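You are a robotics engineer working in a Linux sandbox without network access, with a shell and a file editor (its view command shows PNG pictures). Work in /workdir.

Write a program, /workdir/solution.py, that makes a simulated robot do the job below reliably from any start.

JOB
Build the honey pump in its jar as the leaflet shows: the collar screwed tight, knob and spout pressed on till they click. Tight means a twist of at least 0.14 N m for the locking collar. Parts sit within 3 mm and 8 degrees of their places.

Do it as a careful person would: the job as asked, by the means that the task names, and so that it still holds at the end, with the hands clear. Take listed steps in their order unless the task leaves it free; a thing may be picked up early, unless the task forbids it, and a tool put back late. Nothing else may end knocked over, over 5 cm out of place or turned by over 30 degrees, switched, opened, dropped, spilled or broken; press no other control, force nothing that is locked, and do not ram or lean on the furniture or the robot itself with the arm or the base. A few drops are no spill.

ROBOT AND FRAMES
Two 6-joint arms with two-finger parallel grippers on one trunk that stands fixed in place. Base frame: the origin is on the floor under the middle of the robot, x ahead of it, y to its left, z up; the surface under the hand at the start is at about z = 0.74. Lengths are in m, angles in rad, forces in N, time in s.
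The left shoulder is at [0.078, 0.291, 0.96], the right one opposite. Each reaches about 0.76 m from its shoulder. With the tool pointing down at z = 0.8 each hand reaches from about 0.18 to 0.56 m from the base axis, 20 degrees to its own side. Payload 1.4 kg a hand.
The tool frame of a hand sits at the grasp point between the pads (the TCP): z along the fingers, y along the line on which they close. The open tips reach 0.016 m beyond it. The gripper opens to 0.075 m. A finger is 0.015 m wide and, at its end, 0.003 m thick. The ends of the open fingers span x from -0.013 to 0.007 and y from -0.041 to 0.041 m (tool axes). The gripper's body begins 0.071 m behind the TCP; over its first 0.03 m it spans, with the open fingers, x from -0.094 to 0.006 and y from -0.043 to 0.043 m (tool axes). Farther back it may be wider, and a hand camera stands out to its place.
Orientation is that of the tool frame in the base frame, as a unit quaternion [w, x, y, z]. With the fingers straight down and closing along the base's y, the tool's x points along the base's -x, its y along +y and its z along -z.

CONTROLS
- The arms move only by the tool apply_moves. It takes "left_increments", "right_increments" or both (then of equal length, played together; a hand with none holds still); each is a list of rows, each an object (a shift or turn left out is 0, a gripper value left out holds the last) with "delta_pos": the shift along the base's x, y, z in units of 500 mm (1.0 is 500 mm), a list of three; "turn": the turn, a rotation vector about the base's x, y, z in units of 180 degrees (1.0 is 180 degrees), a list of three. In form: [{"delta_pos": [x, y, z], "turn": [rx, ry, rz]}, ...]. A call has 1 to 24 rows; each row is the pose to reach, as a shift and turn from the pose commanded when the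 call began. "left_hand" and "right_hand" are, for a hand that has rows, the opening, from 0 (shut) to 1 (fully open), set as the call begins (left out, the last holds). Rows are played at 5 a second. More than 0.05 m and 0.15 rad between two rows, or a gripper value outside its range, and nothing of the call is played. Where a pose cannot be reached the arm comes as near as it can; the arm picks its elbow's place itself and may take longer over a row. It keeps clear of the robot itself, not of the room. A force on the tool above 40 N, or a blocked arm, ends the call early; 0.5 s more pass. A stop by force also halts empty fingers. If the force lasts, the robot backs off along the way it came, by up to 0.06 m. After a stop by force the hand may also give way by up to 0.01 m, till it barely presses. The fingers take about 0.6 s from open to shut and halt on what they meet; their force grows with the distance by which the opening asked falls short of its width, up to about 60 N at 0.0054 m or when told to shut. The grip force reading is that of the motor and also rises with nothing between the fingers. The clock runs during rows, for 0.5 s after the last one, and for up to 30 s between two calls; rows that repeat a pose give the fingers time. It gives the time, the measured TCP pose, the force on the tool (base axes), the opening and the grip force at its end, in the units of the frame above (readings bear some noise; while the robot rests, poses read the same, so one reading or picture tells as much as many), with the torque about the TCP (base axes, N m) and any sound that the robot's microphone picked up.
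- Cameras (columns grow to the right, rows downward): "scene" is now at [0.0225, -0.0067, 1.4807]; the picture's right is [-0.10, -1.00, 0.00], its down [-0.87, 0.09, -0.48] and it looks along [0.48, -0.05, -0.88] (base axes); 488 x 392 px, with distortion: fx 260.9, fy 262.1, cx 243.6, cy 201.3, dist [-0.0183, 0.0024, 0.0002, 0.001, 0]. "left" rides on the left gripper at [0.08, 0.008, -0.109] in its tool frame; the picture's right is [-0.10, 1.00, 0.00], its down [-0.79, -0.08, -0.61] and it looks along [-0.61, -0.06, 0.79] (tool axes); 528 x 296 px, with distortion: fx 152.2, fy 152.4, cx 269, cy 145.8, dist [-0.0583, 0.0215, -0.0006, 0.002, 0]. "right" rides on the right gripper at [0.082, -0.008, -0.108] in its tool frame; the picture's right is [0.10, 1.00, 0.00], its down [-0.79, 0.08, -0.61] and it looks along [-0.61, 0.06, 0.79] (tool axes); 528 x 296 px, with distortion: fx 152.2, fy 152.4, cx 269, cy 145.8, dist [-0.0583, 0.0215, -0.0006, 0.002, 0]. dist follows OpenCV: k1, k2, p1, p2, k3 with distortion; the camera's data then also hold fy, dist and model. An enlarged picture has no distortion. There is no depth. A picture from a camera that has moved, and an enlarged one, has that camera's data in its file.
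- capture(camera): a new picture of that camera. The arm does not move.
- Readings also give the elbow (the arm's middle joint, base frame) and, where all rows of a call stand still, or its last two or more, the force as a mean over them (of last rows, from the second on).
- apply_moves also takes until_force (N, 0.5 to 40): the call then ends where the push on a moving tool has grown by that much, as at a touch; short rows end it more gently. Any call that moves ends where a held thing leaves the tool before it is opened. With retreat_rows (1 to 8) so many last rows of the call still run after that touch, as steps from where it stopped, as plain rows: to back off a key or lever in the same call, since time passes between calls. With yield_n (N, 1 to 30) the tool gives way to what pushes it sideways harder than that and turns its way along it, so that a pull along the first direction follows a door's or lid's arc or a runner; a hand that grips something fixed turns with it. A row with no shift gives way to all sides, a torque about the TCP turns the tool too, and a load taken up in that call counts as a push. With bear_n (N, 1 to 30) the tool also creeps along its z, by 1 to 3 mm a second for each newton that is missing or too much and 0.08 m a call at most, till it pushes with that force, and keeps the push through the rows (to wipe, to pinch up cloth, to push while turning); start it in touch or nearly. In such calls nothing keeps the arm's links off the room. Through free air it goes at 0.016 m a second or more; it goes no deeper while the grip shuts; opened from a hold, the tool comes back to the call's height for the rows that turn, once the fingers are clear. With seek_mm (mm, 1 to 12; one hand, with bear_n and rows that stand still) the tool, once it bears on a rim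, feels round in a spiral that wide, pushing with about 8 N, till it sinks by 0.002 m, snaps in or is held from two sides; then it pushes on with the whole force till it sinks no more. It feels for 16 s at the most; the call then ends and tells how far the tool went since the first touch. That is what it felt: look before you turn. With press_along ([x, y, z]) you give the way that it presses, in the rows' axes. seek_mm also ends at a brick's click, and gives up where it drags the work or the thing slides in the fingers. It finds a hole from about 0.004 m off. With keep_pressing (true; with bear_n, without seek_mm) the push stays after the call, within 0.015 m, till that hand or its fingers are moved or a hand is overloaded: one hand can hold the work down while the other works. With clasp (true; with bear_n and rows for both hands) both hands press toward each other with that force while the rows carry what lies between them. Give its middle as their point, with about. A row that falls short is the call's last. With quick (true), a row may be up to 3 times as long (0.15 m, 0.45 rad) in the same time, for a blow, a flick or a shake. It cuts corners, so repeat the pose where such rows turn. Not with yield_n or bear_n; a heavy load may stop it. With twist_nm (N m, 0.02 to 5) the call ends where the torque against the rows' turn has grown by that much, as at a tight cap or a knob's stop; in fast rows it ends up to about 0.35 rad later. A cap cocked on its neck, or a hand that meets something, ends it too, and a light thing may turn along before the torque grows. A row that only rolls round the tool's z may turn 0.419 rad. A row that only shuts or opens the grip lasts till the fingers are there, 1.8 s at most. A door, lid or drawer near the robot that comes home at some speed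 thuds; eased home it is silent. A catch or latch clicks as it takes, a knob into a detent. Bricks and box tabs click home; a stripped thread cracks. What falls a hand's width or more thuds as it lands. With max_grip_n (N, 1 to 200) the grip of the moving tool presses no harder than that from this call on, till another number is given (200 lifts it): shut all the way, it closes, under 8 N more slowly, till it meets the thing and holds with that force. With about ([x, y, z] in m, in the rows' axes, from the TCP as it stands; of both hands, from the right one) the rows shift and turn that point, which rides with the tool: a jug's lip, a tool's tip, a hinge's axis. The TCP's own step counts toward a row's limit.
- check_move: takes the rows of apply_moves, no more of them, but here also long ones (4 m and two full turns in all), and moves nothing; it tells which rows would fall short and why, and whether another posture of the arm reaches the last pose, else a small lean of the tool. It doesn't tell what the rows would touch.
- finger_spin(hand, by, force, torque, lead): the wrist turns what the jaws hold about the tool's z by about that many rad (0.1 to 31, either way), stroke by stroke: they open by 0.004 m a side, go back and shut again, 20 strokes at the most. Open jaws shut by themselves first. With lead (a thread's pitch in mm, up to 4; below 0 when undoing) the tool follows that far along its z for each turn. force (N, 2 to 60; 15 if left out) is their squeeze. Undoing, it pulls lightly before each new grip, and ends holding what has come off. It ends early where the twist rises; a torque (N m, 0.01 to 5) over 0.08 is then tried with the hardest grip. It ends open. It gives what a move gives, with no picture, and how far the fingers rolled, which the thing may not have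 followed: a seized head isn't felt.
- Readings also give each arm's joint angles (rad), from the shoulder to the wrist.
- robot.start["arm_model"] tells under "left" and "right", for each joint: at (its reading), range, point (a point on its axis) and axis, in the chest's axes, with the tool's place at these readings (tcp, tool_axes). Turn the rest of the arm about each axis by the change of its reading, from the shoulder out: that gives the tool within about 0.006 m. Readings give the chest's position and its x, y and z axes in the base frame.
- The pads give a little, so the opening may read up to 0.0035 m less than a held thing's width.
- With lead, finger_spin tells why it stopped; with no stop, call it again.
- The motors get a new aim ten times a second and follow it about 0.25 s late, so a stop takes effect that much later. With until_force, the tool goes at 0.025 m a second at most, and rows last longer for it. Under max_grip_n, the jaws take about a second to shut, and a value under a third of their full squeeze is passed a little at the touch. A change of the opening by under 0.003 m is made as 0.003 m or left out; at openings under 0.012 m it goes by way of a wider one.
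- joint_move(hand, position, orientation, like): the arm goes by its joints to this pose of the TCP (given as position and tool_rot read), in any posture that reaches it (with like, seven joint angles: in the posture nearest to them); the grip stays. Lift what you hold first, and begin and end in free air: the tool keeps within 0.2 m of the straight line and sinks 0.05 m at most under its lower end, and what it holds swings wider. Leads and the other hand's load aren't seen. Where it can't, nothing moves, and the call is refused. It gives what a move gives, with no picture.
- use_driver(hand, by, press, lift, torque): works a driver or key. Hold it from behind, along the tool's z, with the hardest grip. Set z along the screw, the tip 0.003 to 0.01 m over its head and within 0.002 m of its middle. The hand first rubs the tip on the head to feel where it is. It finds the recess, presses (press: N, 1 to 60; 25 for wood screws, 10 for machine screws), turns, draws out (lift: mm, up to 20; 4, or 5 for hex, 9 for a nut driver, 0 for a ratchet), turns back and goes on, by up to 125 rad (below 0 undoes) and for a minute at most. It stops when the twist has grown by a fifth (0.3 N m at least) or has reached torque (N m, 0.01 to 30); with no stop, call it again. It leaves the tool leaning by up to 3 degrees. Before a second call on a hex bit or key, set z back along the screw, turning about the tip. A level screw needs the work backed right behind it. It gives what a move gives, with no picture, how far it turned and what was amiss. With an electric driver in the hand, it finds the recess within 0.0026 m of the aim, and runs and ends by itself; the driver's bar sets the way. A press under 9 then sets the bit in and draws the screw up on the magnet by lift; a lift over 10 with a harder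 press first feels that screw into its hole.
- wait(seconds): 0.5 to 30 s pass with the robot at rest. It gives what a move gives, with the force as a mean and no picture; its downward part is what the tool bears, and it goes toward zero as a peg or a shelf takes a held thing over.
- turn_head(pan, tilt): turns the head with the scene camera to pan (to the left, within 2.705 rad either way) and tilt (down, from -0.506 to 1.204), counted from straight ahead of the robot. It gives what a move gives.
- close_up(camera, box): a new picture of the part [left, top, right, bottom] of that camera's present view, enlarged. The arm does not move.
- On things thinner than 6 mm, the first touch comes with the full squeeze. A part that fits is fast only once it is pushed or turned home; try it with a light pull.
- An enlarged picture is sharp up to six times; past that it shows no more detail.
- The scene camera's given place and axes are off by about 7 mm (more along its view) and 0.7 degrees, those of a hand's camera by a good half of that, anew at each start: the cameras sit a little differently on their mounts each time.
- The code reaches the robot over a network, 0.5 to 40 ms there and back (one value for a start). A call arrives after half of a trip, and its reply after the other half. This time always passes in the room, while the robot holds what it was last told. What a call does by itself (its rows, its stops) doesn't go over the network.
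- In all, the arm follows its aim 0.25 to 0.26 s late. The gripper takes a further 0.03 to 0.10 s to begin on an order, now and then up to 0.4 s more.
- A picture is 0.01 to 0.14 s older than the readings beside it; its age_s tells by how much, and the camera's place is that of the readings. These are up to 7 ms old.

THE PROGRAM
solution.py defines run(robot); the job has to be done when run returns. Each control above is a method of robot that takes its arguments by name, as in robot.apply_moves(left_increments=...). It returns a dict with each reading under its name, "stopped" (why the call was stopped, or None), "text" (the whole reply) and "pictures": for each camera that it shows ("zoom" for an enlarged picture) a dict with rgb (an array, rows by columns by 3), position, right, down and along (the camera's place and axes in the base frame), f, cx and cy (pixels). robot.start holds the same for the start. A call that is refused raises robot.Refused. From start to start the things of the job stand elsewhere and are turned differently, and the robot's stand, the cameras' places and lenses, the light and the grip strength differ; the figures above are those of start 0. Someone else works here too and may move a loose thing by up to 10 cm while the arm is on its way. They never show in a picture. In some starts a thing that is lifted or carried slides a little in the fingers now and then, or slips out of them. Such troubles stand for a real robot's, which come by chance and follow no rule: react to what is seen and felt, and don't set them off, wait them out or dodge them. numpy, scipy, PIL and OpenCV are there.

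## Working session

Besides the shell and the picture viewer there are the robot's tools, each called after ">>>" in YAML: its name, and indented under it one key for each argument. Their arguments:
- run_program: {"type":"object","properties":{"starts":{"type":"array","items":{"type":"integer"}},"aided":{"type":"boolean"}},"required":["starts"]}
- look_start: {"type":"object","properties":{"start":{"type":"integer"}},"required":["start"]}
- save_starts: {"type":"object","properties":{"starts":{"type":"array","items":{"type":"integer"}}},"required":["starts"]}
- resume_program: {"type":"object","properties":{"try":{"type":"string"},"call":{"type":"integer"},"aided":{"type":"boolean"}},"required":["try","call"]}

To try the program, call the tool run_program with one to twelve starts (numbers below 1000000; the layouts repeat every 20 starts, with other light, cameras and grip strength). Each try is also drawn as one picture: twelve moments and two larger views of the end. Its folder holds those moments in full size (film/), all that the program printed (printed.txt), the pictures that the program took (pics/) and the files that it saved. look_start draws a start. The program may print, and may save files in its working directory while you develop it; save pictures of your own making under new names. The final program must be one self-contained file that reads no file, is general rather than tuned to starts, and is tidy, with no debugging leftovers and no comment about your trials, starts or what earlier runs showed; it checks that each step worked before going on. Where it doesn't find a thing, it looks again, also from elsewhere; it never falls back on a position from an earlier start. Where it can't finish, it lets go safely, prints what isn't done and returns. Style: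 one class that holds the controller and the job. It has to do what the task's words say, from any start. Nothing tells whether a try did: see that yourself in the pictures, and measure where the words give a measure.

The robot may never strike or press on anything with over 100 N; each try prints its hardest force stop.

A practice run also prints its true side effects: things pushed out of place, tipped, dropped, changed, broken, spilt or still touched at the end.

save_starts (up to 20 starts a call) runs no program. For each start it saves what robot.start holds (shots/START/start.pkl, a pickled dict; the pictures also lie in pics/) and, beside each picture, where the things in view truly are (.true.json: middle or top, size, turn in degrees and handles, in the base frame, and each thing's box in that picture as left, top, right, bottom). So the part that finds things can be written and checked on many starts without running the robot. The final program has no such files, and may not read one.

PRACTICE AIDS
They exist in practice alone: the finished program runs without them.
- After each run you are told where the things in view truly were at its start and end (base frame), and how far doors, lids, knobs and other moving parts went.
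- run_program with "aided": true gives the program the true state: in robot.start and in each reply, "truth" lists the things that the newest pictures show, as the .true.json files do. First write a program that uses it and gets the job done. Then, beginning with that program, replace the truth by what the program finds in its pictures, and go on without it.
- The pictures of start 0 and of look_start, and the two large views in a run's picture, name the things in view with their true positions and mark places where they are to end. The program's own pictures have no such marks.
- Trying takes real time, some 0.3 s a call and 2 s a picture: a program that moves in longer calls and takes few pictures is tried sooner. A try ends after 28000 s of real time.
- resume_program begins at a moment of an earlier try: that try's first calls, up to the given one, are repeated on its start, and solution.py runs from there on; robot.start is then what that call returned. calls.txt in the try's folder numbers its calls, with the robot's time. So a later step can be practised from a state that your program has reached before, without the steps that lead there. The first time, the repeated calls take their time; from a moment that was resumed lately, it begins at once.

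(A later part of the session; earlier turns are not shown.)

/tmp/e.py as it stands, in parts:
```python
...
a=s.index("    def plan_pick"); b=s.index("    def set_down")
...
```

>>> run_program:
  starts: [1000,1001,1002,1003,1004,1005,1006,1007,1008,1009,1010,1011]

```text
start 1000: the program ran to its end; ended at 19 s after 48 calls; force stops 0; side effects: none; picture: runs/063_start1000/film.png
truly, at the start (base frame, m): pump body middle [0.565, 0.084, 0.81], turned 104.0 degrees; valve ball middle [0.34, 0.17, 0.768], turned -90.0 degrees; valve ball middle [0.34, 0.08, 0.768], turned -90.0 degrees; pump spring middle [0.398, 0.25, 0.767], turned -44.0 degrees; pump plunger middle [0.459, 0.147, 0.796], turned -19.0 degrees; jar lid middle [0.53, -0.26, 0.768], turned -83.0 degrees; portion ring middle [0.316, -0.119, 0.759], turned 73.0 degrees; locking collar middle [0.426, -0.319, 0.761], turned 44.0 degrees; pump knob middle [0.573, -0.069, 0.766], turned 153.0 degrees; pump spout middle [0.281, 0.003, 0.757], turned 167.0 degrees; honey jar middle [0.465, -0.035, 0.799], turned -90.0 degrees; pump board middle [0.435, -0.035, 0.77], turned -90.0 degrees; green staff t-shirt middle [0.45, -0.455, 0.784], its own corners (two of the hem, then the upper outer ends) [[0.354, -0.473, 0.742], [0.465, -0.439, 0.741], [0.356, -0.553, 0.749], [0.374, -0.393, 0.741]], the middle of its top edge [0.556, -0.485, 0.746], 12% lying open
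truly, at the end (base frame, m): pump body middle [0.565, 0.084, 0.81], turned 104.0 degrees; valve ball middle [0.34, 0.17, 0.768], turned -90.0 degrees; valve ball middle [0.34, 0.08, 0.768], turned -90.0 degrees; pump spring middle [0.398, 0.25, 0.767], turned -44.0 degrees; pump plunger middle [0.459, 0.147, 0.796], turned -19.0 degrees; jar lid middle [0.53, -0.26, 0.768], turned -83.0 degrees; portion ring middle [0.316, -0.119, 0.759], turned 73.0 degrees; locking collar middle [0.426, -0.319, 0.761], turned 44.0 degrees; pump knob middle [0.573, -0.069, 0.766], turned 153.0 degrees; pump spout middle [0.281, 0.003, 0.757], turned 167.0 degrees; green staff t-shirt middle [0.45, -0.455, 0.784], its own corners (two of the hem, then the upper outer ends) [[0.354, -0.473, 0.742], [0.465, -0.439, 0.741], [0.356, -0.553, 0.749], [0.374, -0.393, 0.741]], the middle of its top edge [0.556, -0.485, 0.746], 12% lying open; folded green t-shirt middle [0.455, -0.794, 0.769], turned -89.0 degrees
Trouble: the board with the jar was not found.
Trouble: the board with the jar was not found.
Trouble: the board with the jar was not found.
Trouble: the board with the jar was not found.
Trouble: the board with the jar was not found.
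Trouble: the board with the jar was not found.
Trouble: the board with the jar was not found.
Trouble: the board with the jar was not found.
Not done: find the kit, find the parts, fit the body, fit the first ball, fit the second ball, fit the spring, fit the plunger, fit the lid, fit the collar, tighten the collar, fit the ring, fit the knob, fit the spout

start 1001: the program ran to its end; ended at 1287 s after 1004 calls; force stops 0; side effects: none; picture: runs/063_start1001/film.png
truly, at the start (base frame, m): pump body middle [0.669, 0.083, 0.81], turned 71.0 degrees; valve ball middle [0.44, 0.12, 0.768], turned -90.0 degrees; valve ball middle [0.44, 0.03, 0.768], turned -90.0 degrees; pump spring middle [0.477, 0.053, 0.781], turned 20.0 degrees; pump plunger middle [0.496, 0.197, 0.782], turned 69.0 degrees; jar lid middle [0.547, -0.312, 0.768], turned 93.0 degrees; portion ring middle [0.381, -0.305, 0.745], turned 59.0 degrees; locking collar middle [0.45, -0.331, 0.767], turned -20.0 degrees; pump knob middle [0.385, -0.04, 0.761], turned -153.0 degrees; pump spout middle [0.392, -0.21, 0.766], turned 19.0 degrees; honey jar middle [0.565, -0.085, 0.799], turned -90.0 degrees; pump board middle [0.535, -0.085, 0.77], turned -90.0 degrees
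truly, at the end (base frame, m): pump body middle [0.565, -0.085, 0.814], turned -91.0 degrees; pump plunger middle [0.566, -0.065, 0.879], turned 51.0 degrees; jar lid middle [0.566, -0.084, 0.858], turned -89.0 degrees; portion ring middle [0.566, -0.065, 0.88], turned 101.0 degrees; locking collar middle [0.565, -0.065, 0.861], turned 91.0 degrees; pump knob middle [0.566, -0.065, 0.924], turned 96.0 degrees; pump spout middle [0.528, -0.111, 0.876], turned -90.0 degrees; green staff t-shirt middle [0.55, -0.505, 0.784], its own corners (two of the hem, then the upper outer ends) [[0.454, -0.523, 0.742], [0.565, -0.489, 0.741], [0.456, -0.603, 0.749], [0.474, -0.443, 0.741]], the middle of its top edge [0.656, -0.535, 0.746], 12% lying open
The pump is built.

start 1002: the program ran to its end; ended at 1469 s after 1067 calls; force stops 1, the hardest at 40 N; side effects: none; picture: runs/063_start1002/film.png
truly, at the start (base frame, m): pump body middle [0.559, 0.221, 0.81], turned -114.0 degrees; valve ball middle [0.44, 0.22, 0.768], turned -90.0 degrees; valve ball middle [0.44, 0.13, 0.768], turned -90.0 degrees; pump spring middle [0.705, 0.209, 0.751], turned -91.0 degrees; pump plunger middle [0.403, 0.265, 0.796], turned -58.0 degrees; jar lid middle [0.639, -0.198, 0.768], turned -26.0 degrees; portion ring middle [0.524, -0.216, 0.759], turned -84.0 degrees; locking collar middle [0.705, -0.007, 0.753], turned -107.0 degrees; pump knob middle [0.385, 0.033, 0.761], turned -26.0 degrees; pump spout middle [0.471, 0.006, 0.766], turned 18.0 degrees; green staff t-shirt middle [0.55, -0.405, 0.784], its own corners (two of the hem, then the upper outer ends) [[0.454, -0.423, 0.742], [0.565, -0.389, 0.741], [0.456, -0.503, 0.749], [0.474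, -0.343, 0.741]], the middle of its top edge [0.656, -0.435, 0.746], 12% lying open; honey jar middle [0.565, 0.015, 0.799], turned -90.0 degrees; pump board middle [0.535, 0.015, 0.77], turned -90.0 degrees
truly, at the end (base frame, m): pump body middle [0.565, 0.015, 0.814], turned -92.0 degrees; pump plunger middle [0.566, 0.035, 0.879], turned -129.0 degrees; jar lid middle [0.565, 0.015, 0.858], turned -91.0 degrees; portion ring middle [0.566, 0.035, 0.88], turned -97.0 degrees; locking collar middle [0.566, 0.035, 0.861], turned -94.0 degrees; pump knob middle [0.566, 0.035, 0.924], turned 71.0 degrees; pump spout middle [0.527, -0.011, 0.876], turned -91.0 degrees; green staff t-shirt middle [0.55, -0.405, 0.784], its own corners (two of the hem, then the upper outer ends) [[0.454, -0.423, 0.742], [0.565, -0.389, 0.741], [0.456, -0.503, 0.749], [0.474, -0.343, 0.741]], the middle of its top edge [0.656, -0.435, 0.746], 12% lying open
Trouble: the ring was not where it had been.
The pump is built.

start 1003: the program ran to its end; ended at 1385 s after 1042 calls; force stops 4, the hardest at 54 N; side effects: none; picture: runs/063_start1003/film.png
truly, at the start (base frame, m): pump body middle [0.421, 0.097, 0.81], turned -10.0 degrees; valve ball middle [0.29, 0.12, 0.768], turned -90.0 degrees; valve ball middle [0.29, 0.03, 0.768], turned -90.0 degrees; pump spring middle [0.538, 0.128, 0.767], turned -32.0 degrees; pump plunger middle [0.451, 0.179, 0.796], turned -64.0 degrees; jar lid middle [0.492, -0.3, 0.768], turned 6.0 degrees; portion ring middle [0.336, -0.082, 0.759], turned -25.0 degrees; locking collar middle [0.228, -0.26, 0.761], turned -5.0 degrees; pump knob middle [0.367, -0.341, 0.766], turned 110.0 degrees; pump spout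 middle [0.238, -0.356, 0.752], turned -119.0 degrees; honey jar middle [0.415, -0.085, 0.799], turned -90.0 degrees; pump board middle [0.385, -0.085, 0.77], turned -90.0 degrees; green staff t-shirt middle [0.4, -0.505, 0.784], its own corners (two of the hem, then the upper outer ends) [[0.304, -0.523, 0.742], [0.415, -0.489, 0.741], [0.306, -0.603, 0.749], [0.324, -0.443, 0.741]], the middle of its top edge [0.506, -0.535, 0.746], 12% lying open
truly, at the end (base frame, m): pump body middle [0.416, -0.085, 0.814], turned -90.0 degrees; pump plunger middle [0.416, -0.065, 0.879], turned -91.0 degrees; jar lid middle [0.416, -0.084, 0.858], turned -90.0 degrees; portion ring middle [0.416, -0.065, 0.88], turned 134.0 degrees; locking collar middle [0.416, -0.065, 0.861], turned -60.0 degrees; pump knob middle [0.416, -0.065, 0.924], turned 161.0 degrees; pump spout middle [0.379, -0.111, 0.876], turned -90.0 degrees; green staff t-shirt middle [0.4, -0.505, 0.784], its own corners (two of the hem, then the upper outer ends) [[0.304, -0.523, 0.742], [0.415, -0.489, 0.741], [0.306, -0.603, 0.749], [0.324, -0.443, 0.741]], the middle of its top edge [0.506, -0.535, 0.746], 12% lying open
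Trouble: the body slipped out of the fingers.
Trouble: the right hand has met something.
The pump is built.

start 1004: the program ran to its end; ended at 1129 s after 862 calls; force stops 0; side effects: none; picture: runs/063_start1004/film.png
truly, at the start (base frame, m): pump body middle [0.695, 0.123, 0.759], turned 128.0 degrees; valve ball middle [0.39, 0.07, 0.768], turned -90.0 degrees; valve ball middle [0.39, -0.02, 0.768], turned -90.0 degrees; pump spring middle [0.427, 0.047, 0.781], turned -79.0 degrees; pump plunger middle [0.55, -0.032, 0.796], turned -107.0 degrees; jar lid middle [0.55, -0.31, 0.768], turned -90.0 degrees; portion ring middle [0.325, -0.159, 0.745], turned 28.0 degrees; locking collar middle [0.641, -0.246, 0.761], turned 117.0 degrees; pump knob middle [0.371, -0.097, 0.766], turned 16.0 degrees; pump spout middle [0.438, -0.345, 0.766], turned 122.0 degrees; honey jar middle [0.515, -0.135, 0.799], turned -90.0 degrees; pump board middle [0.485, -0.135, 0.77], turned -90.0 degrees; green staff t-shirt middle [0.5, -0.555, 0.784], its own corners (two of the hem, then the upper outer ends) [[0.404, -0.573, 0.742], [0.515, -0.539, 0.741], [0.406, -0.653, 0.749], [0.424, -0.493, 0.741]], the middle of its top edge [0.606, -0.585, 0.746], 12% lying open
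truly, at the end (base frame, m): pump body middle [0.515, -0.136, 0.814], turned -91.0 degrees; pump plunger middle [0.515, -0.116, 0.879], turned -111.0 degrees; jar lid middle [0.515, -0.135, 0.858], turned -92.0 degrees; portion ring middle [0.515, -0.116, 0.88], turned 9.0 degrees; locking collar middle [0.515, -0.116, 0.861], turned 139.0 degrees; pump knob middle [0.515, -0.116, 0.924], turned 31.0 degrees; pump spout middle [0.477, -0.162, 0.876], turned -90.0 degrees; green staff t-shirt middle [0.5, -0.555, 0.784], its own corners (two of the hem, then the upper outer ends) [[0.404, -0.573, 0.742], [0.515, -0.539, 0.741], [0.406, -0.653, 0.749], [0.424, -0.493, 0.741]], the middle of its top edge [0.606, -0.585, 0.746], 12% lying open
The pump is built.

start 1005: the program ran to its end; ended at 1228 s after 946 calls; force stops 0; side effects: none; picture: runs/063_start1005/film.png
truly, at the start (base frame, m): pump body middle [0.618, 0.223, 0.81], turned 170.0 degrees; valve ball middle [0.44, 0.27, 0.768], turned -90.0 degrees; valve ball middle [0.44, 0.18, 0.768], turned -90.0 degrees; pump plunger middle [0.467, 0.233, 0.796], turned -36.0 degrees; jar lid middle [0.6, -0.11, 0.768], turned -90.0 degrees; portion ring middle [0.47, -0.222, 0.745], turned -41.0 degrees; locking collar middle [0.386, -0.206, 0.76], turned -30.0 degrees; pump knob middle [0.407, 0.131, 0.766], turned -49.0 degrees; pump spout middle [0.475, -0.106, 0.766], turned -57.0 degrees; pump board middle [0.535, 0.065, 0.77], turned -90.0 degrees; honey jar middle [0.565, 0.065, 0.799], turned -90.0 degrees
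truly, at the end (base frame, m): pump body middle [0.565, 0.065, 0.814], turned -92.0 degrees; pump plunger middle [0.566, 0.084, 0.879], turned -42.0 degrees; jar lid middle [0.565, 0.065, 0.858], turned -90.0 degrees; portion ring middle [0.566, 0.084, 0.88], turned 4.0 degrees; locking collar middle [0.566, 0.085, 0.861], turned 15.0 degrees; pump knob middle [0.566, 0.084, 0.924], turned -36.0 degrees; pump spout middle [0.527, 0.04, 0.876], turned -92.0 degrees; green staff t-shirt middle [0.55, -0.355, 0.784], its own corners (two of the hem, then the upper outer ends) [[0.454, -0.373, 0.742], [0.565, -0.339, 0.741], [0.456, -0.453, 0.749], [0.474, -0.293, 0.741]], the middle of its top edge [0.656, -0.385, 0.746], 12% lying open
The pump is built.

start 1006: the program ran to its end; ended at 1296 s after 959 calls; force stops 0; side effects: none; picture: runs/063_start1006/film.png
truly, at the start (base frame, m): pump body middle [0.613, 0.1, 0.81], turned 26.0 degrees; valve ball middle [0.39, 0.12, 0.768], turned -90.0 degrees; valve ball middle [0.39, 0.03, 0.768], turned -90.0 degrees; pump spring middle [0.425, 0.157, 0.781], turned 116.0 degrees; pump plunger middle [0.538, 0.154, 0.796], turned 150.0 degrees; jar lid middle [0.562, -0.31, 0.768], turned 48.0 degrees; portion ring middle [0.423, -0.215, 0.759], turned 116.0 degrees; pump knob middle [0.376, -0.022, 0.766], turned 75.0 degrees; pump spout middle [0.341, -0.245, 0.76], turned -176.0 degrees; honey jar middle [0.515, -0.085, 0.799], turned -90.0 degrees; pump board middle [0.485, -0.085, 0.77], turned -90.0 degrees
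truly, at the end (base frame, m): pump body middle [0.515, -0.084, 0.814], turned -91.0 degrees; pump plunger middle [0.516, -0.064, 0.879], turned 121.0 degrees; jar lid middle [0.515, -0.084, 0.858], turned -91.0 degrees; portion ring middle [0.516, -0.064, 0.88], turned 117.0 degrees; locking collar middle [0.516, -0.064, 0.861], turned 6.0 degrees; pump knob middle [0.516, -0.064, 0.924], turned 55.0 degrees; pump spout middle [0.478, -0.11, 0.876], turned -91.0 degrees; green staff t-shirt middle [0.5, -0.505, 0.784], its own corners (two of the hem, then the upper outer ends) [[0.404, -0.523, 0.742], [0.515, -0.489, 0.741], [0.406, -0.603, 0.749], [0.424, -0.443, 0.741]], the middle of its top edge [0.606, -0.535, 0.746], 12% lying open
The pump is built.

start 1007: the program ran to its end; ended at 1032 s after 823 calls; force stops 0; side effects: none; picture: runs/063_start1007/film.png
truly, at the start (base frame, m): pump body middle [0.549, 0.233, 0.81], turned 109.0 degrees; valve ball middle [0.34, 0.17, 0.768], turned -90.0 degrees; valve ball middle [0.34, 0.08, 0.768], turned -90.0 degrees; pump spring middle [0.387, 0.071, 0.781], turned -114.0 degrees; pump plunger middle [0.593, 0.062, 0.782], turned -167.0 degrees; jar lid middle [0.538, -0.269, 0.768], turned 153.0 degrees; portion ring middle [0.313, -0.179, 0.759], turned -174.0 degrees; locking collar middle [0.284, -0.111, 0.762], turned -45.0 degrees; pump knob middle [0.574, -0.073, 0.766], turned -167.0 degrees; pump spout middle [0.291, -0.027, 0.757], turned 171.0 degrees; honey jar middle [0.465, -0.035, 0.799], turned -90.0 degrees; pump board middle [0.435, -0.035, 0.77], turned -90.0 degrees; green staff t-shirt middle [0.45, -0.455, 0.784], its own corners (two of the hem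, then the upper outer ends) [[0.354, -0.473, 0.742], [0.465, -0.439, 0.741], [0.356, -0.553, 0.749], [0.374, -0.393, 0.741]], the middle of its top edge [0.556, -0.485, 0.746], 12% lying open
truly, at the end (base frame, m): pump body middle [0.465, -0.035, 0.814], turned -92.0 degrees; pump plunger middle [0.466, -0.015, 0.879], turned -169.0 degrees; jar lid middle [0.465, -0.035, 0.858], turned -90.0 degrees; portion ring middle [0.466, -0.015, 0.88], turned 136.0 degrees; locking collar middle [0.466, -0.015, 0.861], turned 44.0 degrees; pump knob middle [0.466, -0.015, 0.924], turned 84.0 degrees; pump spout middle [0.427, -0.061, 0.876], turned -90.0 degrees; green staff t-shirt middle [0.45, -0.455, 0.784], its own corners (two of the hem, then the upper outer ends) [[0.354, -0.473, 0.742], [0.465, -0.439, 0.741], [0.356, -0.553, 0.749], [0.374, -0.393, 0.741]], the middle of its top edge [0.556, -0.485, 0.746], 12% lying open
The pump is built.

start 1008: the program ran to its end; ended at 1143 s after 890 calls; force stops 0; side effects: none; picture: runs/063_start1008/film.png
truly, at the start (base frame, m): pump body middle [0.477, 0.077, 0.81], turned 14.0 degrees; valve ball middle [0.34, 0.07, 0.768], turned -90.0 degrees; valve ball middle [0.34, -0.02, 0.768], turned -90.0 degrees; pump spring middle [0.314, 0.025, 0.781], turned -135.0 degrees; pump plunger middle [0.409, 0.154, 0.782], turned 155.0 degrees; jar lid middle [0.539, -0.349, 0.768], turned -137.0 degrees; portion ring middle [0.583, -0.226, 0.753], turned -127.0 degrees; locking collar middle [0.262, -0.302, 0.762], turned 84.0 degrees; pump knob middle [0.588, -0.146, 0.76], turned -22.0 degrees; pump spout middle [0.317, -0.387, 0.761], turned -50.0 degrees; honey jar middle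 [0.465, -0.135, 0.799], turned -90.0 degrees; pump board middle [0.435, -0.135, 0.77], turned -90.0 degrees; green staff t-shirt middle [0.45, -0.555, 0.784], its own corners (two of the hem, then the upper outer ends) [[0.354, -0.573, 0.742], [0.465, -0.539, 0.741], [0.356, -0.653, 0.749], [0.374, -0.493, 0.741]], the middle of its top edge [0.556, -0.585, 0.746], 12% lying open
truly, at the end (base frame, m): pump body middle [0.465, -0.135, 0.814], turned -92.0 degrees; pump plunger middle [0.465, -0.115, 0.879], turned 119.0 degrees; jar lid middle [0.465, -0.134, 0.858], turned -91.0 degrees; portion ring middle [0.466, -0.115, 0.88], turned -100.0 degrees; locking collar middle [0.466, -0.115, 0.861], turned -98.0 degrees; pump knob middle [0.465, -0.115, 0.924], turned 9.0 degrees; pump spout middle [0.427, -0.159, 0.876], turned -92.0 degrees; green staff t-shirt middle [0.45, -0.555, 0.784], its own corners (two of the hem, then the upper outer ends) [[0.354, -0.573, 0.742], [0.465, -0.539, 0.741], [0.356, -0.653, 0.749], [0.374, -0.493, 0.741]], the middle of its top edge [0.556, -0.585, 0.746], 12% lying open
The pump is built.

start 1009: the program ran to its end; ended at 1318 s after 1007 calls; force stops 0; side effects: none; picture: runs/063_start1009/film.png
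truly, at the start (base frame, m): pump body middle [0.41, 0.084, 0.81], turned 174.0 degrees; valve ball middle [0.39, 0.02, 0.768], turned -90.0 degrees; valve ball middle [0.39, -0.07, 0.768], turned -90.0 degrees; pump spring middle [0.62, -0.08, 0.781], turned -118.0 degrees; pump plunger middle [0.431, -0.006, 0.796], turned 148.0 degrees; jar lid middle [0.564, -0.38, 0.768], turned 127.0 degrees; portion ring middle [0.425, -0.136, 0.759], turned -97.0 degrees; locking collar middle [0.356, -0.33, 0.767], turned -176.0 degrees; pump spout middle [0.346, -0.449, 0.754], turned -147.0 degrees; honey jar middle [0.515, -0.185, 0.799], turned -90.0 degrees; pump board middle [0.485, -0.185, 0.77], turned -90.0 degrees
truly, at the end (base frame, m): pump body middle [0.515, -0.185, 0.814], turned -91.0 degrees; pump plunger middle [0.515, -0.165, 0.879], turned 104.0 degrees; jar lid middle [0.515, -0.184, 0.858], turned -91.0 degrees; portion ring middle [0.515, -0.165, 0.88], turned -101.0 degrees; locking collar middle [0.515, -0.165, 0.861], turned -75.0 degrees; pump knob middle [0.515, -0.165, 0.924], turned 126.0 degrees; pump spout middle [0.477, -0.211, 0.876], turned -90.0 degrees; green staff t-shirt middle [0.5, -0.605, 0.784], its own corners (two of the hem, then the upper outer ends) [[0.404, -0.623, 0.742], [0.515, -0.589, 0.741], [0.406, -0.703, 0.749], [0.424, -0.543, 0.741]], the middle of its top edge [0.606, -0.635, 0.746], 12% lying open
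The pump is built.

start 1010: the program ran to its end; ended at 1040 s after 818 calls; force stops 0; side effects: none; picture: runs/063_start1010/film.png
truly, at the start (base frame, m): pump body middle [0.523, 0.098, 0.81], turned 105.0 degrees; valve ball middle [0.39, 0.07, 0.768], turned -90.0 degrees; valve ball middle [0.39, -0.02, 0.768], turned -90.0 degrees; pump spring middle [0.442, 0.123, 0.781], turned -158.0 degrees; pump plunger middle [0.587, 0.013, 0.796], turned -60.0 degrees; jar lid middle [0.636, -0.23, 0.766], turned -88.0 degrees; portion ring middle [0.48, -0.299, 0.759], turned -29.0 degrees; locking collar middle [0.328, -0.27, 0.761], turned -160.0 degrees; pump knob middle [0.545, -0.263, 0.766], turned -163.0 degrees; pump spout middle [0.396, -0.389, 0.766], turned 77.0 degrees; honey jar middle [0.515, -0.135, 0.799], turned -90.0 degrees; pump board middle [0.485, -0.135, 0.77], turned -90.0 degrees; green staff t-shirt middle [0.5, -0.555, 0.784], its own corners (two of the hem, then the upper outer ends) [[0.404, -0.573, 0.742], [0.515, -0.539, 0.741], [0.406, -0.653, 0.749], [0.424, -0.493, 0.741]], the middle of its top edge [0.606, -0.585, 0.746], 12% lying open
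truly, at the end (base frame, m): pump body middle [0.515, -0.135, 0.814], turned -92.0 degrees; pump plunger middle [0.516, -0.116, 0.879], turned -59.0 degrees; jar lid middle [0.515, -0.135, 0.858], turned -91.0 degrees; portion ring middle [0.516, -0.116, 0.88], turned -6.0 degrees; locking collar middle [0.516, -0.115, 0.861], turned -92.0 degrees; pump knob middle [0.516, -0.116, 0.924], turned 122.0 degrees; pump spout middle [0.477, -0.16, 0.876], turned -91.0 degrees; green staff t-shirt middle [0.5, -0.555, 0.784], its own corners (two of the hem, then the upper outer ends) [[0.404, -0.573, 0.742], [0.515, -0.539, 0.741], [0.406, -0.653, 0.749], [0.424, -0.493, 0.741]], the middle of its top edge [0.606, -0.585, 0.746], 12% lying open
The pump is built.

start 1011: the program ran to its end; ended at 1012 s after 802 calls; force stops 0; side effects: none; picture: runs/063_start1011/film.png
truly, at the start (base frame, m): pump body middle [0.544, 0.114, 0.81], turned -2.0 degrees; valve ball middle [0.34, 0.07, 0.768], turned -90.0 degrees; valve ball middle [0.34, -0.02, 0.768], turned -90.0 degrees; pump spring middle [0.283, -0.029, 0.767], turned -85.0 degrees; pump plunger middle [0.462, -0.002, 0.796], turned 91.0 degrees; jar lid middle [0.5, -0.31, 0.768], turned -90.0 degrees; portion ring middle [0.276, -0.202, 0.745], turned 88.0 degrees; locking collar middle [0.379, -0.417, 0.762], turned 108.0 degrees; pump knob middle [0.28, -0.134, 0.759], turned -152.0 degrees; pump spout middle [0.391, -0.115, 0.766], turned -155.0 degrees; honey jar middle [0.465, -0.135, 0.799], turned -90.0 degrees; pump board middle [0.435, -0.135, 0.77], turned -90.0 degrees; green staff t-shirt middle [0.45, -0.555, 0.784], its own corners (two of the hem, then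 the upper outer ends) [[0.354, -0.573, 0.742], [0.465, -0.539, 0.741], [0.356, -0.653, 0.749], [0.374, -0.493, 0.741]], the middle of its top edge [0.556, -0.585, 0.746], 12% lying open
truly, at the end (base frame, m): pump body middle [0.465, -0.136, 0.814], turned -91.0 degrees; pump plunger middle [0.466, -0.116, 0.879], turned 107.0 degrees; jar lid middle [0.465, -0.135, 0.858], turned -91.0 degrees; portion ring middle [0.466, -0.116, 0.88], turned -5.0 degrees; locking collar middle [0.466, -0.116, 0.861], turned -165.0 degrees; pump knob middle [0.466, -0.116, 0.924], turned 59.0 degrees; pump spout middle [0.428, -0.16, 0.876], turned -92.0 degrees; green staff t-shirt middle [0.45, -0.555, 0.784], its own corners (two of the hem, then the upper outer ends) [[0.354, -0.573, 0.742], [0.465, -0.539, 0.741], [0.356, -0.653, 0.749], [0.374, -0.493, 0.741]], the middle of its top edge [0.556, -0.585, 0.746], 12% lying open
The pump is built.
```

```bash
cd /workdir
ls runs/063_start1000 runs/063_start1000/pics | head -30; python3 - <<'E'
import cv2,glob,numpy as np,json
fs=sorted(glob.glob('/workdir/runs/063_start1000/pics/*.png'))[:6]; print(fs)
ims=[cv2.resize(cv2.imread(f),(488,392)) for f in fs]
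cv2.imwrite('/tmp/a.png',np.vstack([np.hstack(ims[:3]),np.hstack(ims[3:6])]))
print(open(fs[0][:-4]+'.json').read()[:700])
E
```

```text
runs/063_start1000:
calls.txt
film
film.png
pics
printed.txt
solution.py

runs/063_start1000/pics:
000_left.json
000_left.png
000_right.json
000_right.png
000_scene.json
000_scene.png
003_scene.json
003_scene.png
004_scene.json
004_scene.png
005_scene.json
005_scene.png
006_scene.json
006_scene.png
009_scene.json
009_scene.png
010_scene.json
010_scene.png
011_scene.json
011_scene.png
012_scene.json
['/workdir/runs/063_start1000/pics/000_left.png', '/workdir/runs/063_start1000/pics/000_right.png', '/workdir/runs/063_start1000/pics/000_scene.png', '/workdir/runs/063_start1000/pics/003_scene.png', '/workdir/runs/063_start1000/pics/004_scene.png', '/workdir/runs/063_start1000/pics/005_scene.png']
{"position": [0.2138, 0.1684, 1.1054], "right": [0.1024, 0.9947, -0.0136], "down": [0.7831, -0.0721, 0.6176], "along": [0.6134, -0.0739, -0.7863], "f": 152.2, "cx": 269.0, "cy": 145.8, "fy": 152.4, "dist": [-0.0583, 0.0215, -0.0006, 0.002, 0], "model": "radial", "age_s": 0.024}
```

View /tmp/a.png

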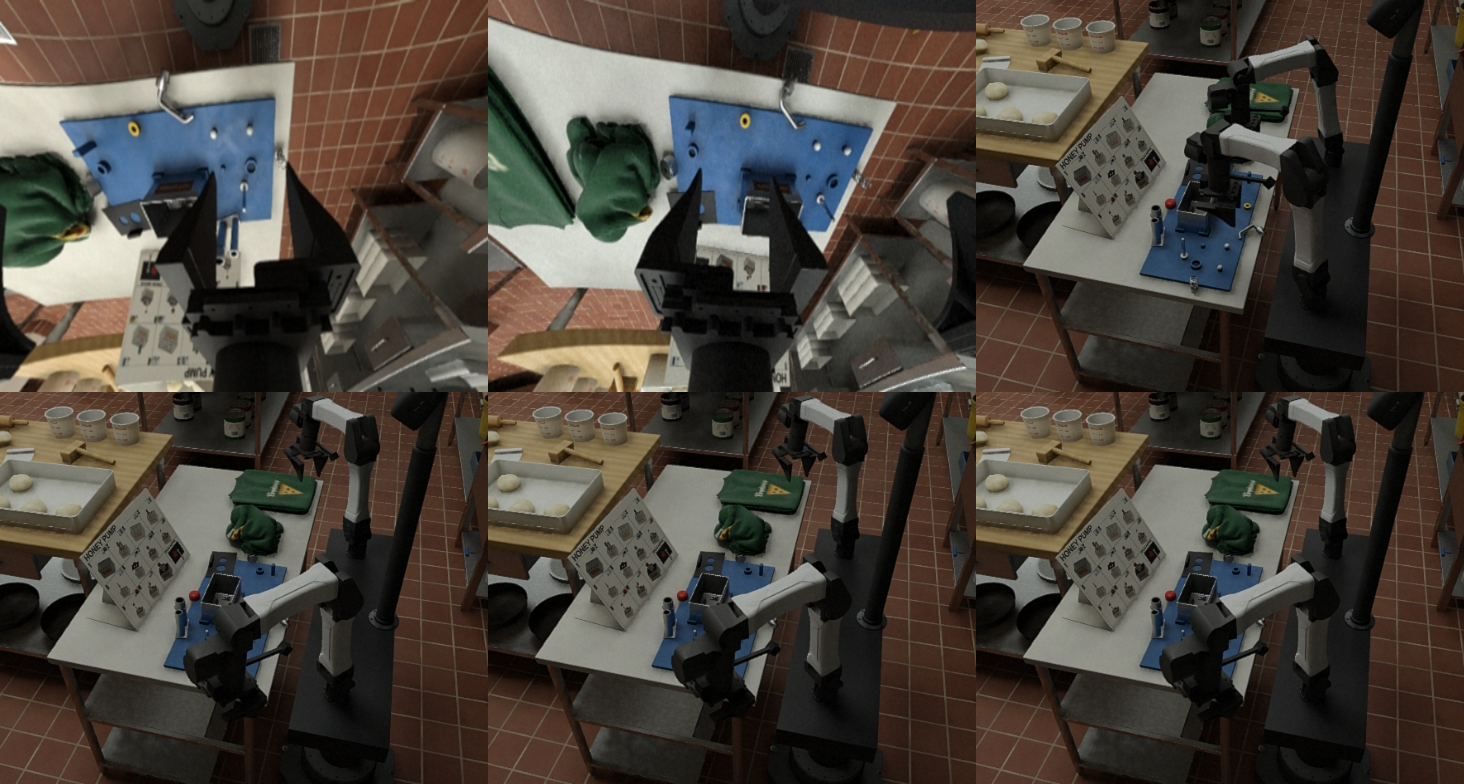

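```bash
cd /workdir && wc -l src/*.py solution.py && cmp solution.py old/final_a.py && cat src/h_look.py
```

```text
   103 src/a_head.py
    93 src/b_shapes.py
    77 src/c_parts.py
   311 src/d_vision.py
   220 src/d_wfind.py
   180 src/e_arm.py
   103 src/f_grips.py
   229 src/g_control.py
   132 src/h_look.py
   106 src/i_survey.py
   182 src/j_plan.py
   184 src/k_handle.py
   202 src/l_job.py
  2122 solution.py
  4244 total

    # ---- looking

    def snap(self, camera, around=None, radius=0.0):
        """A picture of a camera: the whole of it, or the enlarged surroundings of a point."""
        if around is None:
            picture = self.robot.capture(camera=camera.name)["pictures"][camera.name]
        else:
            box = zoom_box(camera.lens, carry(inverse(placed(camera.chain)), around), radius)
            picture = self.robot.close_up(camera=camera.name, box=box)["pictures"]["zoom"]
        view = make_view(picture)
        view.camera, view.chain, view.things = camera, camera.chain or view.chain, self.things()
        return view

    def find_kit(self):
        """Finds the board and the jar with the scene camera, and sets everything in their frame."""
        for arm in self.arms:
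            if self.fixtures:
                self.park(arm)
            else:
                self.jump(arm, arm.rest)
        for gaze in None, (0.0, 0.95), (0.6, 0.95), (-0.6, 0.95):
            if gaze and "head pan, tilt" in self.reply:
                self.take(self.robot.turn_head(pan=gaze[0], tilt=gaze[1]))
            self.scene.chain = None
            view = self.snap(self.scene)
            for guess in board_guesses(view):
                self.set_kit(guess)
                camera = node(inverse(guess) @ view.told, 30 * MM, 2 * DEG)
                view.chain, view.things, self.scene.chain = (camera,), self.things(), (camera,)
                motions = pose(grid(*[steps(-24, 24, 4) * MM] * 2, [0])) @ spin(Z, steps(-3, 3, 1) * DEG)[:, None]
                lock_on([view], camera, inverse(camera.pose) @ motions.reshape(-1, 4, 4) @ camera.pose, 10 * MM)
                views = self.scene_views()
                fit(views, [camera], np.array([5, 3, 2, 1, 0, 0]) * MM, LANDMARKS)
                if kit_agreement(views) > 0.4:
                    yaw = rot(rotvec(view.told[:3, :3] @ camera.pose[:3, :3].T) * Z)
                    self.set_kit(pose(view.told[:3, 3] - yaw @ camera.pose[:3, 3], yaw))
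                    self.scene.chain = node(camera.pose, 0.5 * MM, 0.05 * DEG),
                    return
        raise RuntimeError("the board with the jar was not found")

    def follow_kit(self):
        """The board is not fixed to the table; if it has shifted, the arms and the camera are set anew in its frame."""
        views, shift = self.scene_views(), node(np.eye(4), np.array([8, 8, 0.01]) * MM, np.array([0.01, 0.01, 2]) * DEG)
        for view in views:
            view.chain = shift, *view.chain
        fit(views, [shift], np.array([8, 5, 3, 2, 1, 0]) * MM, LANDMARKS)
        if kit_agreement(views) < 0.35:
            self.find_kit()
        elif length(twist(np.eye(4), shift.pose) * np.repeat([1, 0.2], 3)) > 1.2 * MM:
            self.scene.chain = node(placed(views[0].chain), 0.5 * MM, 0.05 * DEG),
            self.set_kit(self.arms[0].shoulder @ inverse(shift.pose @ self.arms[0].foot))

    def set_kit(self, kit):
        self.fixtures = [thing(name, form, node(np.eye(4))) for name, form in
                         (("board", BOARD), ("stands", STANDS), ("jar", JAR), ("table", TABLE), ("room", KEEP_OUT))]
        self.fixtures.append(thing("trunk", TRUNK, node(inverse(kit)), margin=12 * MM))
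        for arm in self.arms:
            arm.foot = inverse(kit) @ arm.shoulder
            arm.doubt[:6, :6] += np.diag([3 * MM, 3 * MM, 0, 0, 0, 0.4 * DEG]) ** 2
            self.renew(arm)

    def scene_views(self):
        return [self.snap(self.scene, (x, y, 0.02), 0.16) for x, y in grid((-0.11, 0.08), (-0.16, 0.16))]

    def place_camera(self, arm, view):
        """Places a hand's camera on the hand by the fingers in its pictures."""
        shifts, tool, fingers = pose(grid(*[steps(-10, 10, 1) * MM] * 3)), arm.tool.pose, [arm.name + " finger"]
        views = [view, self.snap(arm, carry(tool, -0.012 * Z), 0.035)]
        scores = sum(try_motions(each, tool @ shifts @ inverse(tool), 2.0, fingers) for each in views)
        arm.mount.pose = inverse(shifts[scores.argmax()]) @ arm.mount.prior
        fit(views, [arm.mount], np.array([2, 1, 0.5, 0]) * MM, fingers)

    def place_hand(self, arm, view):
        """Places a hand by a whole picture of its camera; tells whether the picture bears that out.

        The hand is sought widely the first time, and whenever the kit doesn't show where it should.
        """
        reckoned, doubt = arm.tool.pose, np.sqrt(np.diag(np.linalg.inv(arm.tool.weight)))
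        slack = np.clip(2 * length(doubt[:3]) + 0.4 * length(doubt[3:]), 2 * MM, 10 * MM)
        fit([view], [arm.tool], slack * np.array([1, 0.6, 0.3, 0]), LANDMARKS)
        nearby, score = arm.tool.pose, kit_agreement([view]) * arm.placed
        if score > 0.45:
            return True
        turns = pose(rotation=rot(grid(*[steps(-12, 12, 1) * DEG] * 2, steps(-7.5, 7.5, 2.5) * DEG)))
        motions, eye = pose(np.outer((-0.015, 0, 0.015), Z))[:, None] @ turns, pose(arm.mount.pose[:3, 3])
        weight, (looser, needed) = arm.tool.weight, (16, 0.62) if arm.placed else (1, 0.4)
        arm.tool.pose, arm.tool.weight = reckoned, weight / looser
        if lock_on([view], arm.tool, eye @ motions.reshape(-1, 4, 4) @ inverse(eye), 10 * MM) > needed:
            arm.placed, arm.doubt = True, arm.doubt * looser
            return True
        arm.tool.pose, arm.tool.weight = nearby if score > 0.3 else reckoned, weight
        if not arm.placed:
            raise RuntimeError(f"the {arm.name} camera did not make out the kit")
        return score > 0.3

    def look(self, arm, around, radius):
        """A whole and an enlarged picture of a hand's camera, with the hand placed by them."""
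        if self.swaying:
            self.take(self.robot.wait(seconds=0.7))
            self.swaying = False
        views = [self.snap(arm)]
        if not arm.placed:
            self.place_camera(arm, views[0])
        sure = self.place_hand(arm, views[0])
        views.append(self.snap(arm, around, radius))
        if sure:
            self.learn(arm, fit(views, [arm.tool], (1.5 * MM, 0.7 * MM, 0), LANDMARKS))
        return views

    def learn(self, arm, information):
        floor = np.diag(np.repeat([0.25 * MM, 0.06 * DEG], 3) ** 2)
        learn_flaws(arm, arm.tool.pose, np.linalg.inv(np.linalg.inv(information + np.eye(6)) + floor))
        arm.tool.prior, arm.tool.weight = arm.tool.pose, np.linalg.inv(tool_doubt(arm)[2])

    def go_to_watch(self, arm, target, distances, worth, screens=(), squints=(0,)):
        """Aims a hand's camera at a target from the free place whose line of sight is worth most."""
        heading, slope, distance, roll, squint = grid(steps(-165, 180, 15) * DEG, steps(0, 70, 10) * DEG, distances,
                                                      steps(-90, 90, 30) * DEG, squints).T
        sights = tool_pose(target, heading, slope, roll) @ pose(-np.outer(distance, Z))
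        tools = sights @ spin(X, squint) @ spin(Y, 15 * DEG) @ pose(-arm.mount.pose[:3, 3])
        postures = motor_angles(arm, tools)
        scores = worth(sights) - 1.5 * distance - 0.03 * length(postures - arm.angles) - 0.2 * np.abs(squint)
        usable = np.flatnonzero((leeway(postures) > 0.05) & (tools[:, 2, 3] > 0.12) & np.isfinite(scores))
        screens = [*screens, *self.other(arm).things]
        things = self.standing() + self.carried(self.other(arm)) + screens
        for batch in np.array_split(usable[np.argsort(-scores[usable])], 1 + len(usable) // 40):
            batch = batch[~hidden(np.asarray(target), sights[batch, :3, 3], screens, start=10 * MM)]
            for k in batch[self.gaps(arm, postures[batch], things) > 26 * MM] if len(batch) else ():
                if self.follow(arm, postures[k], 1):
                    return True
        return False
```

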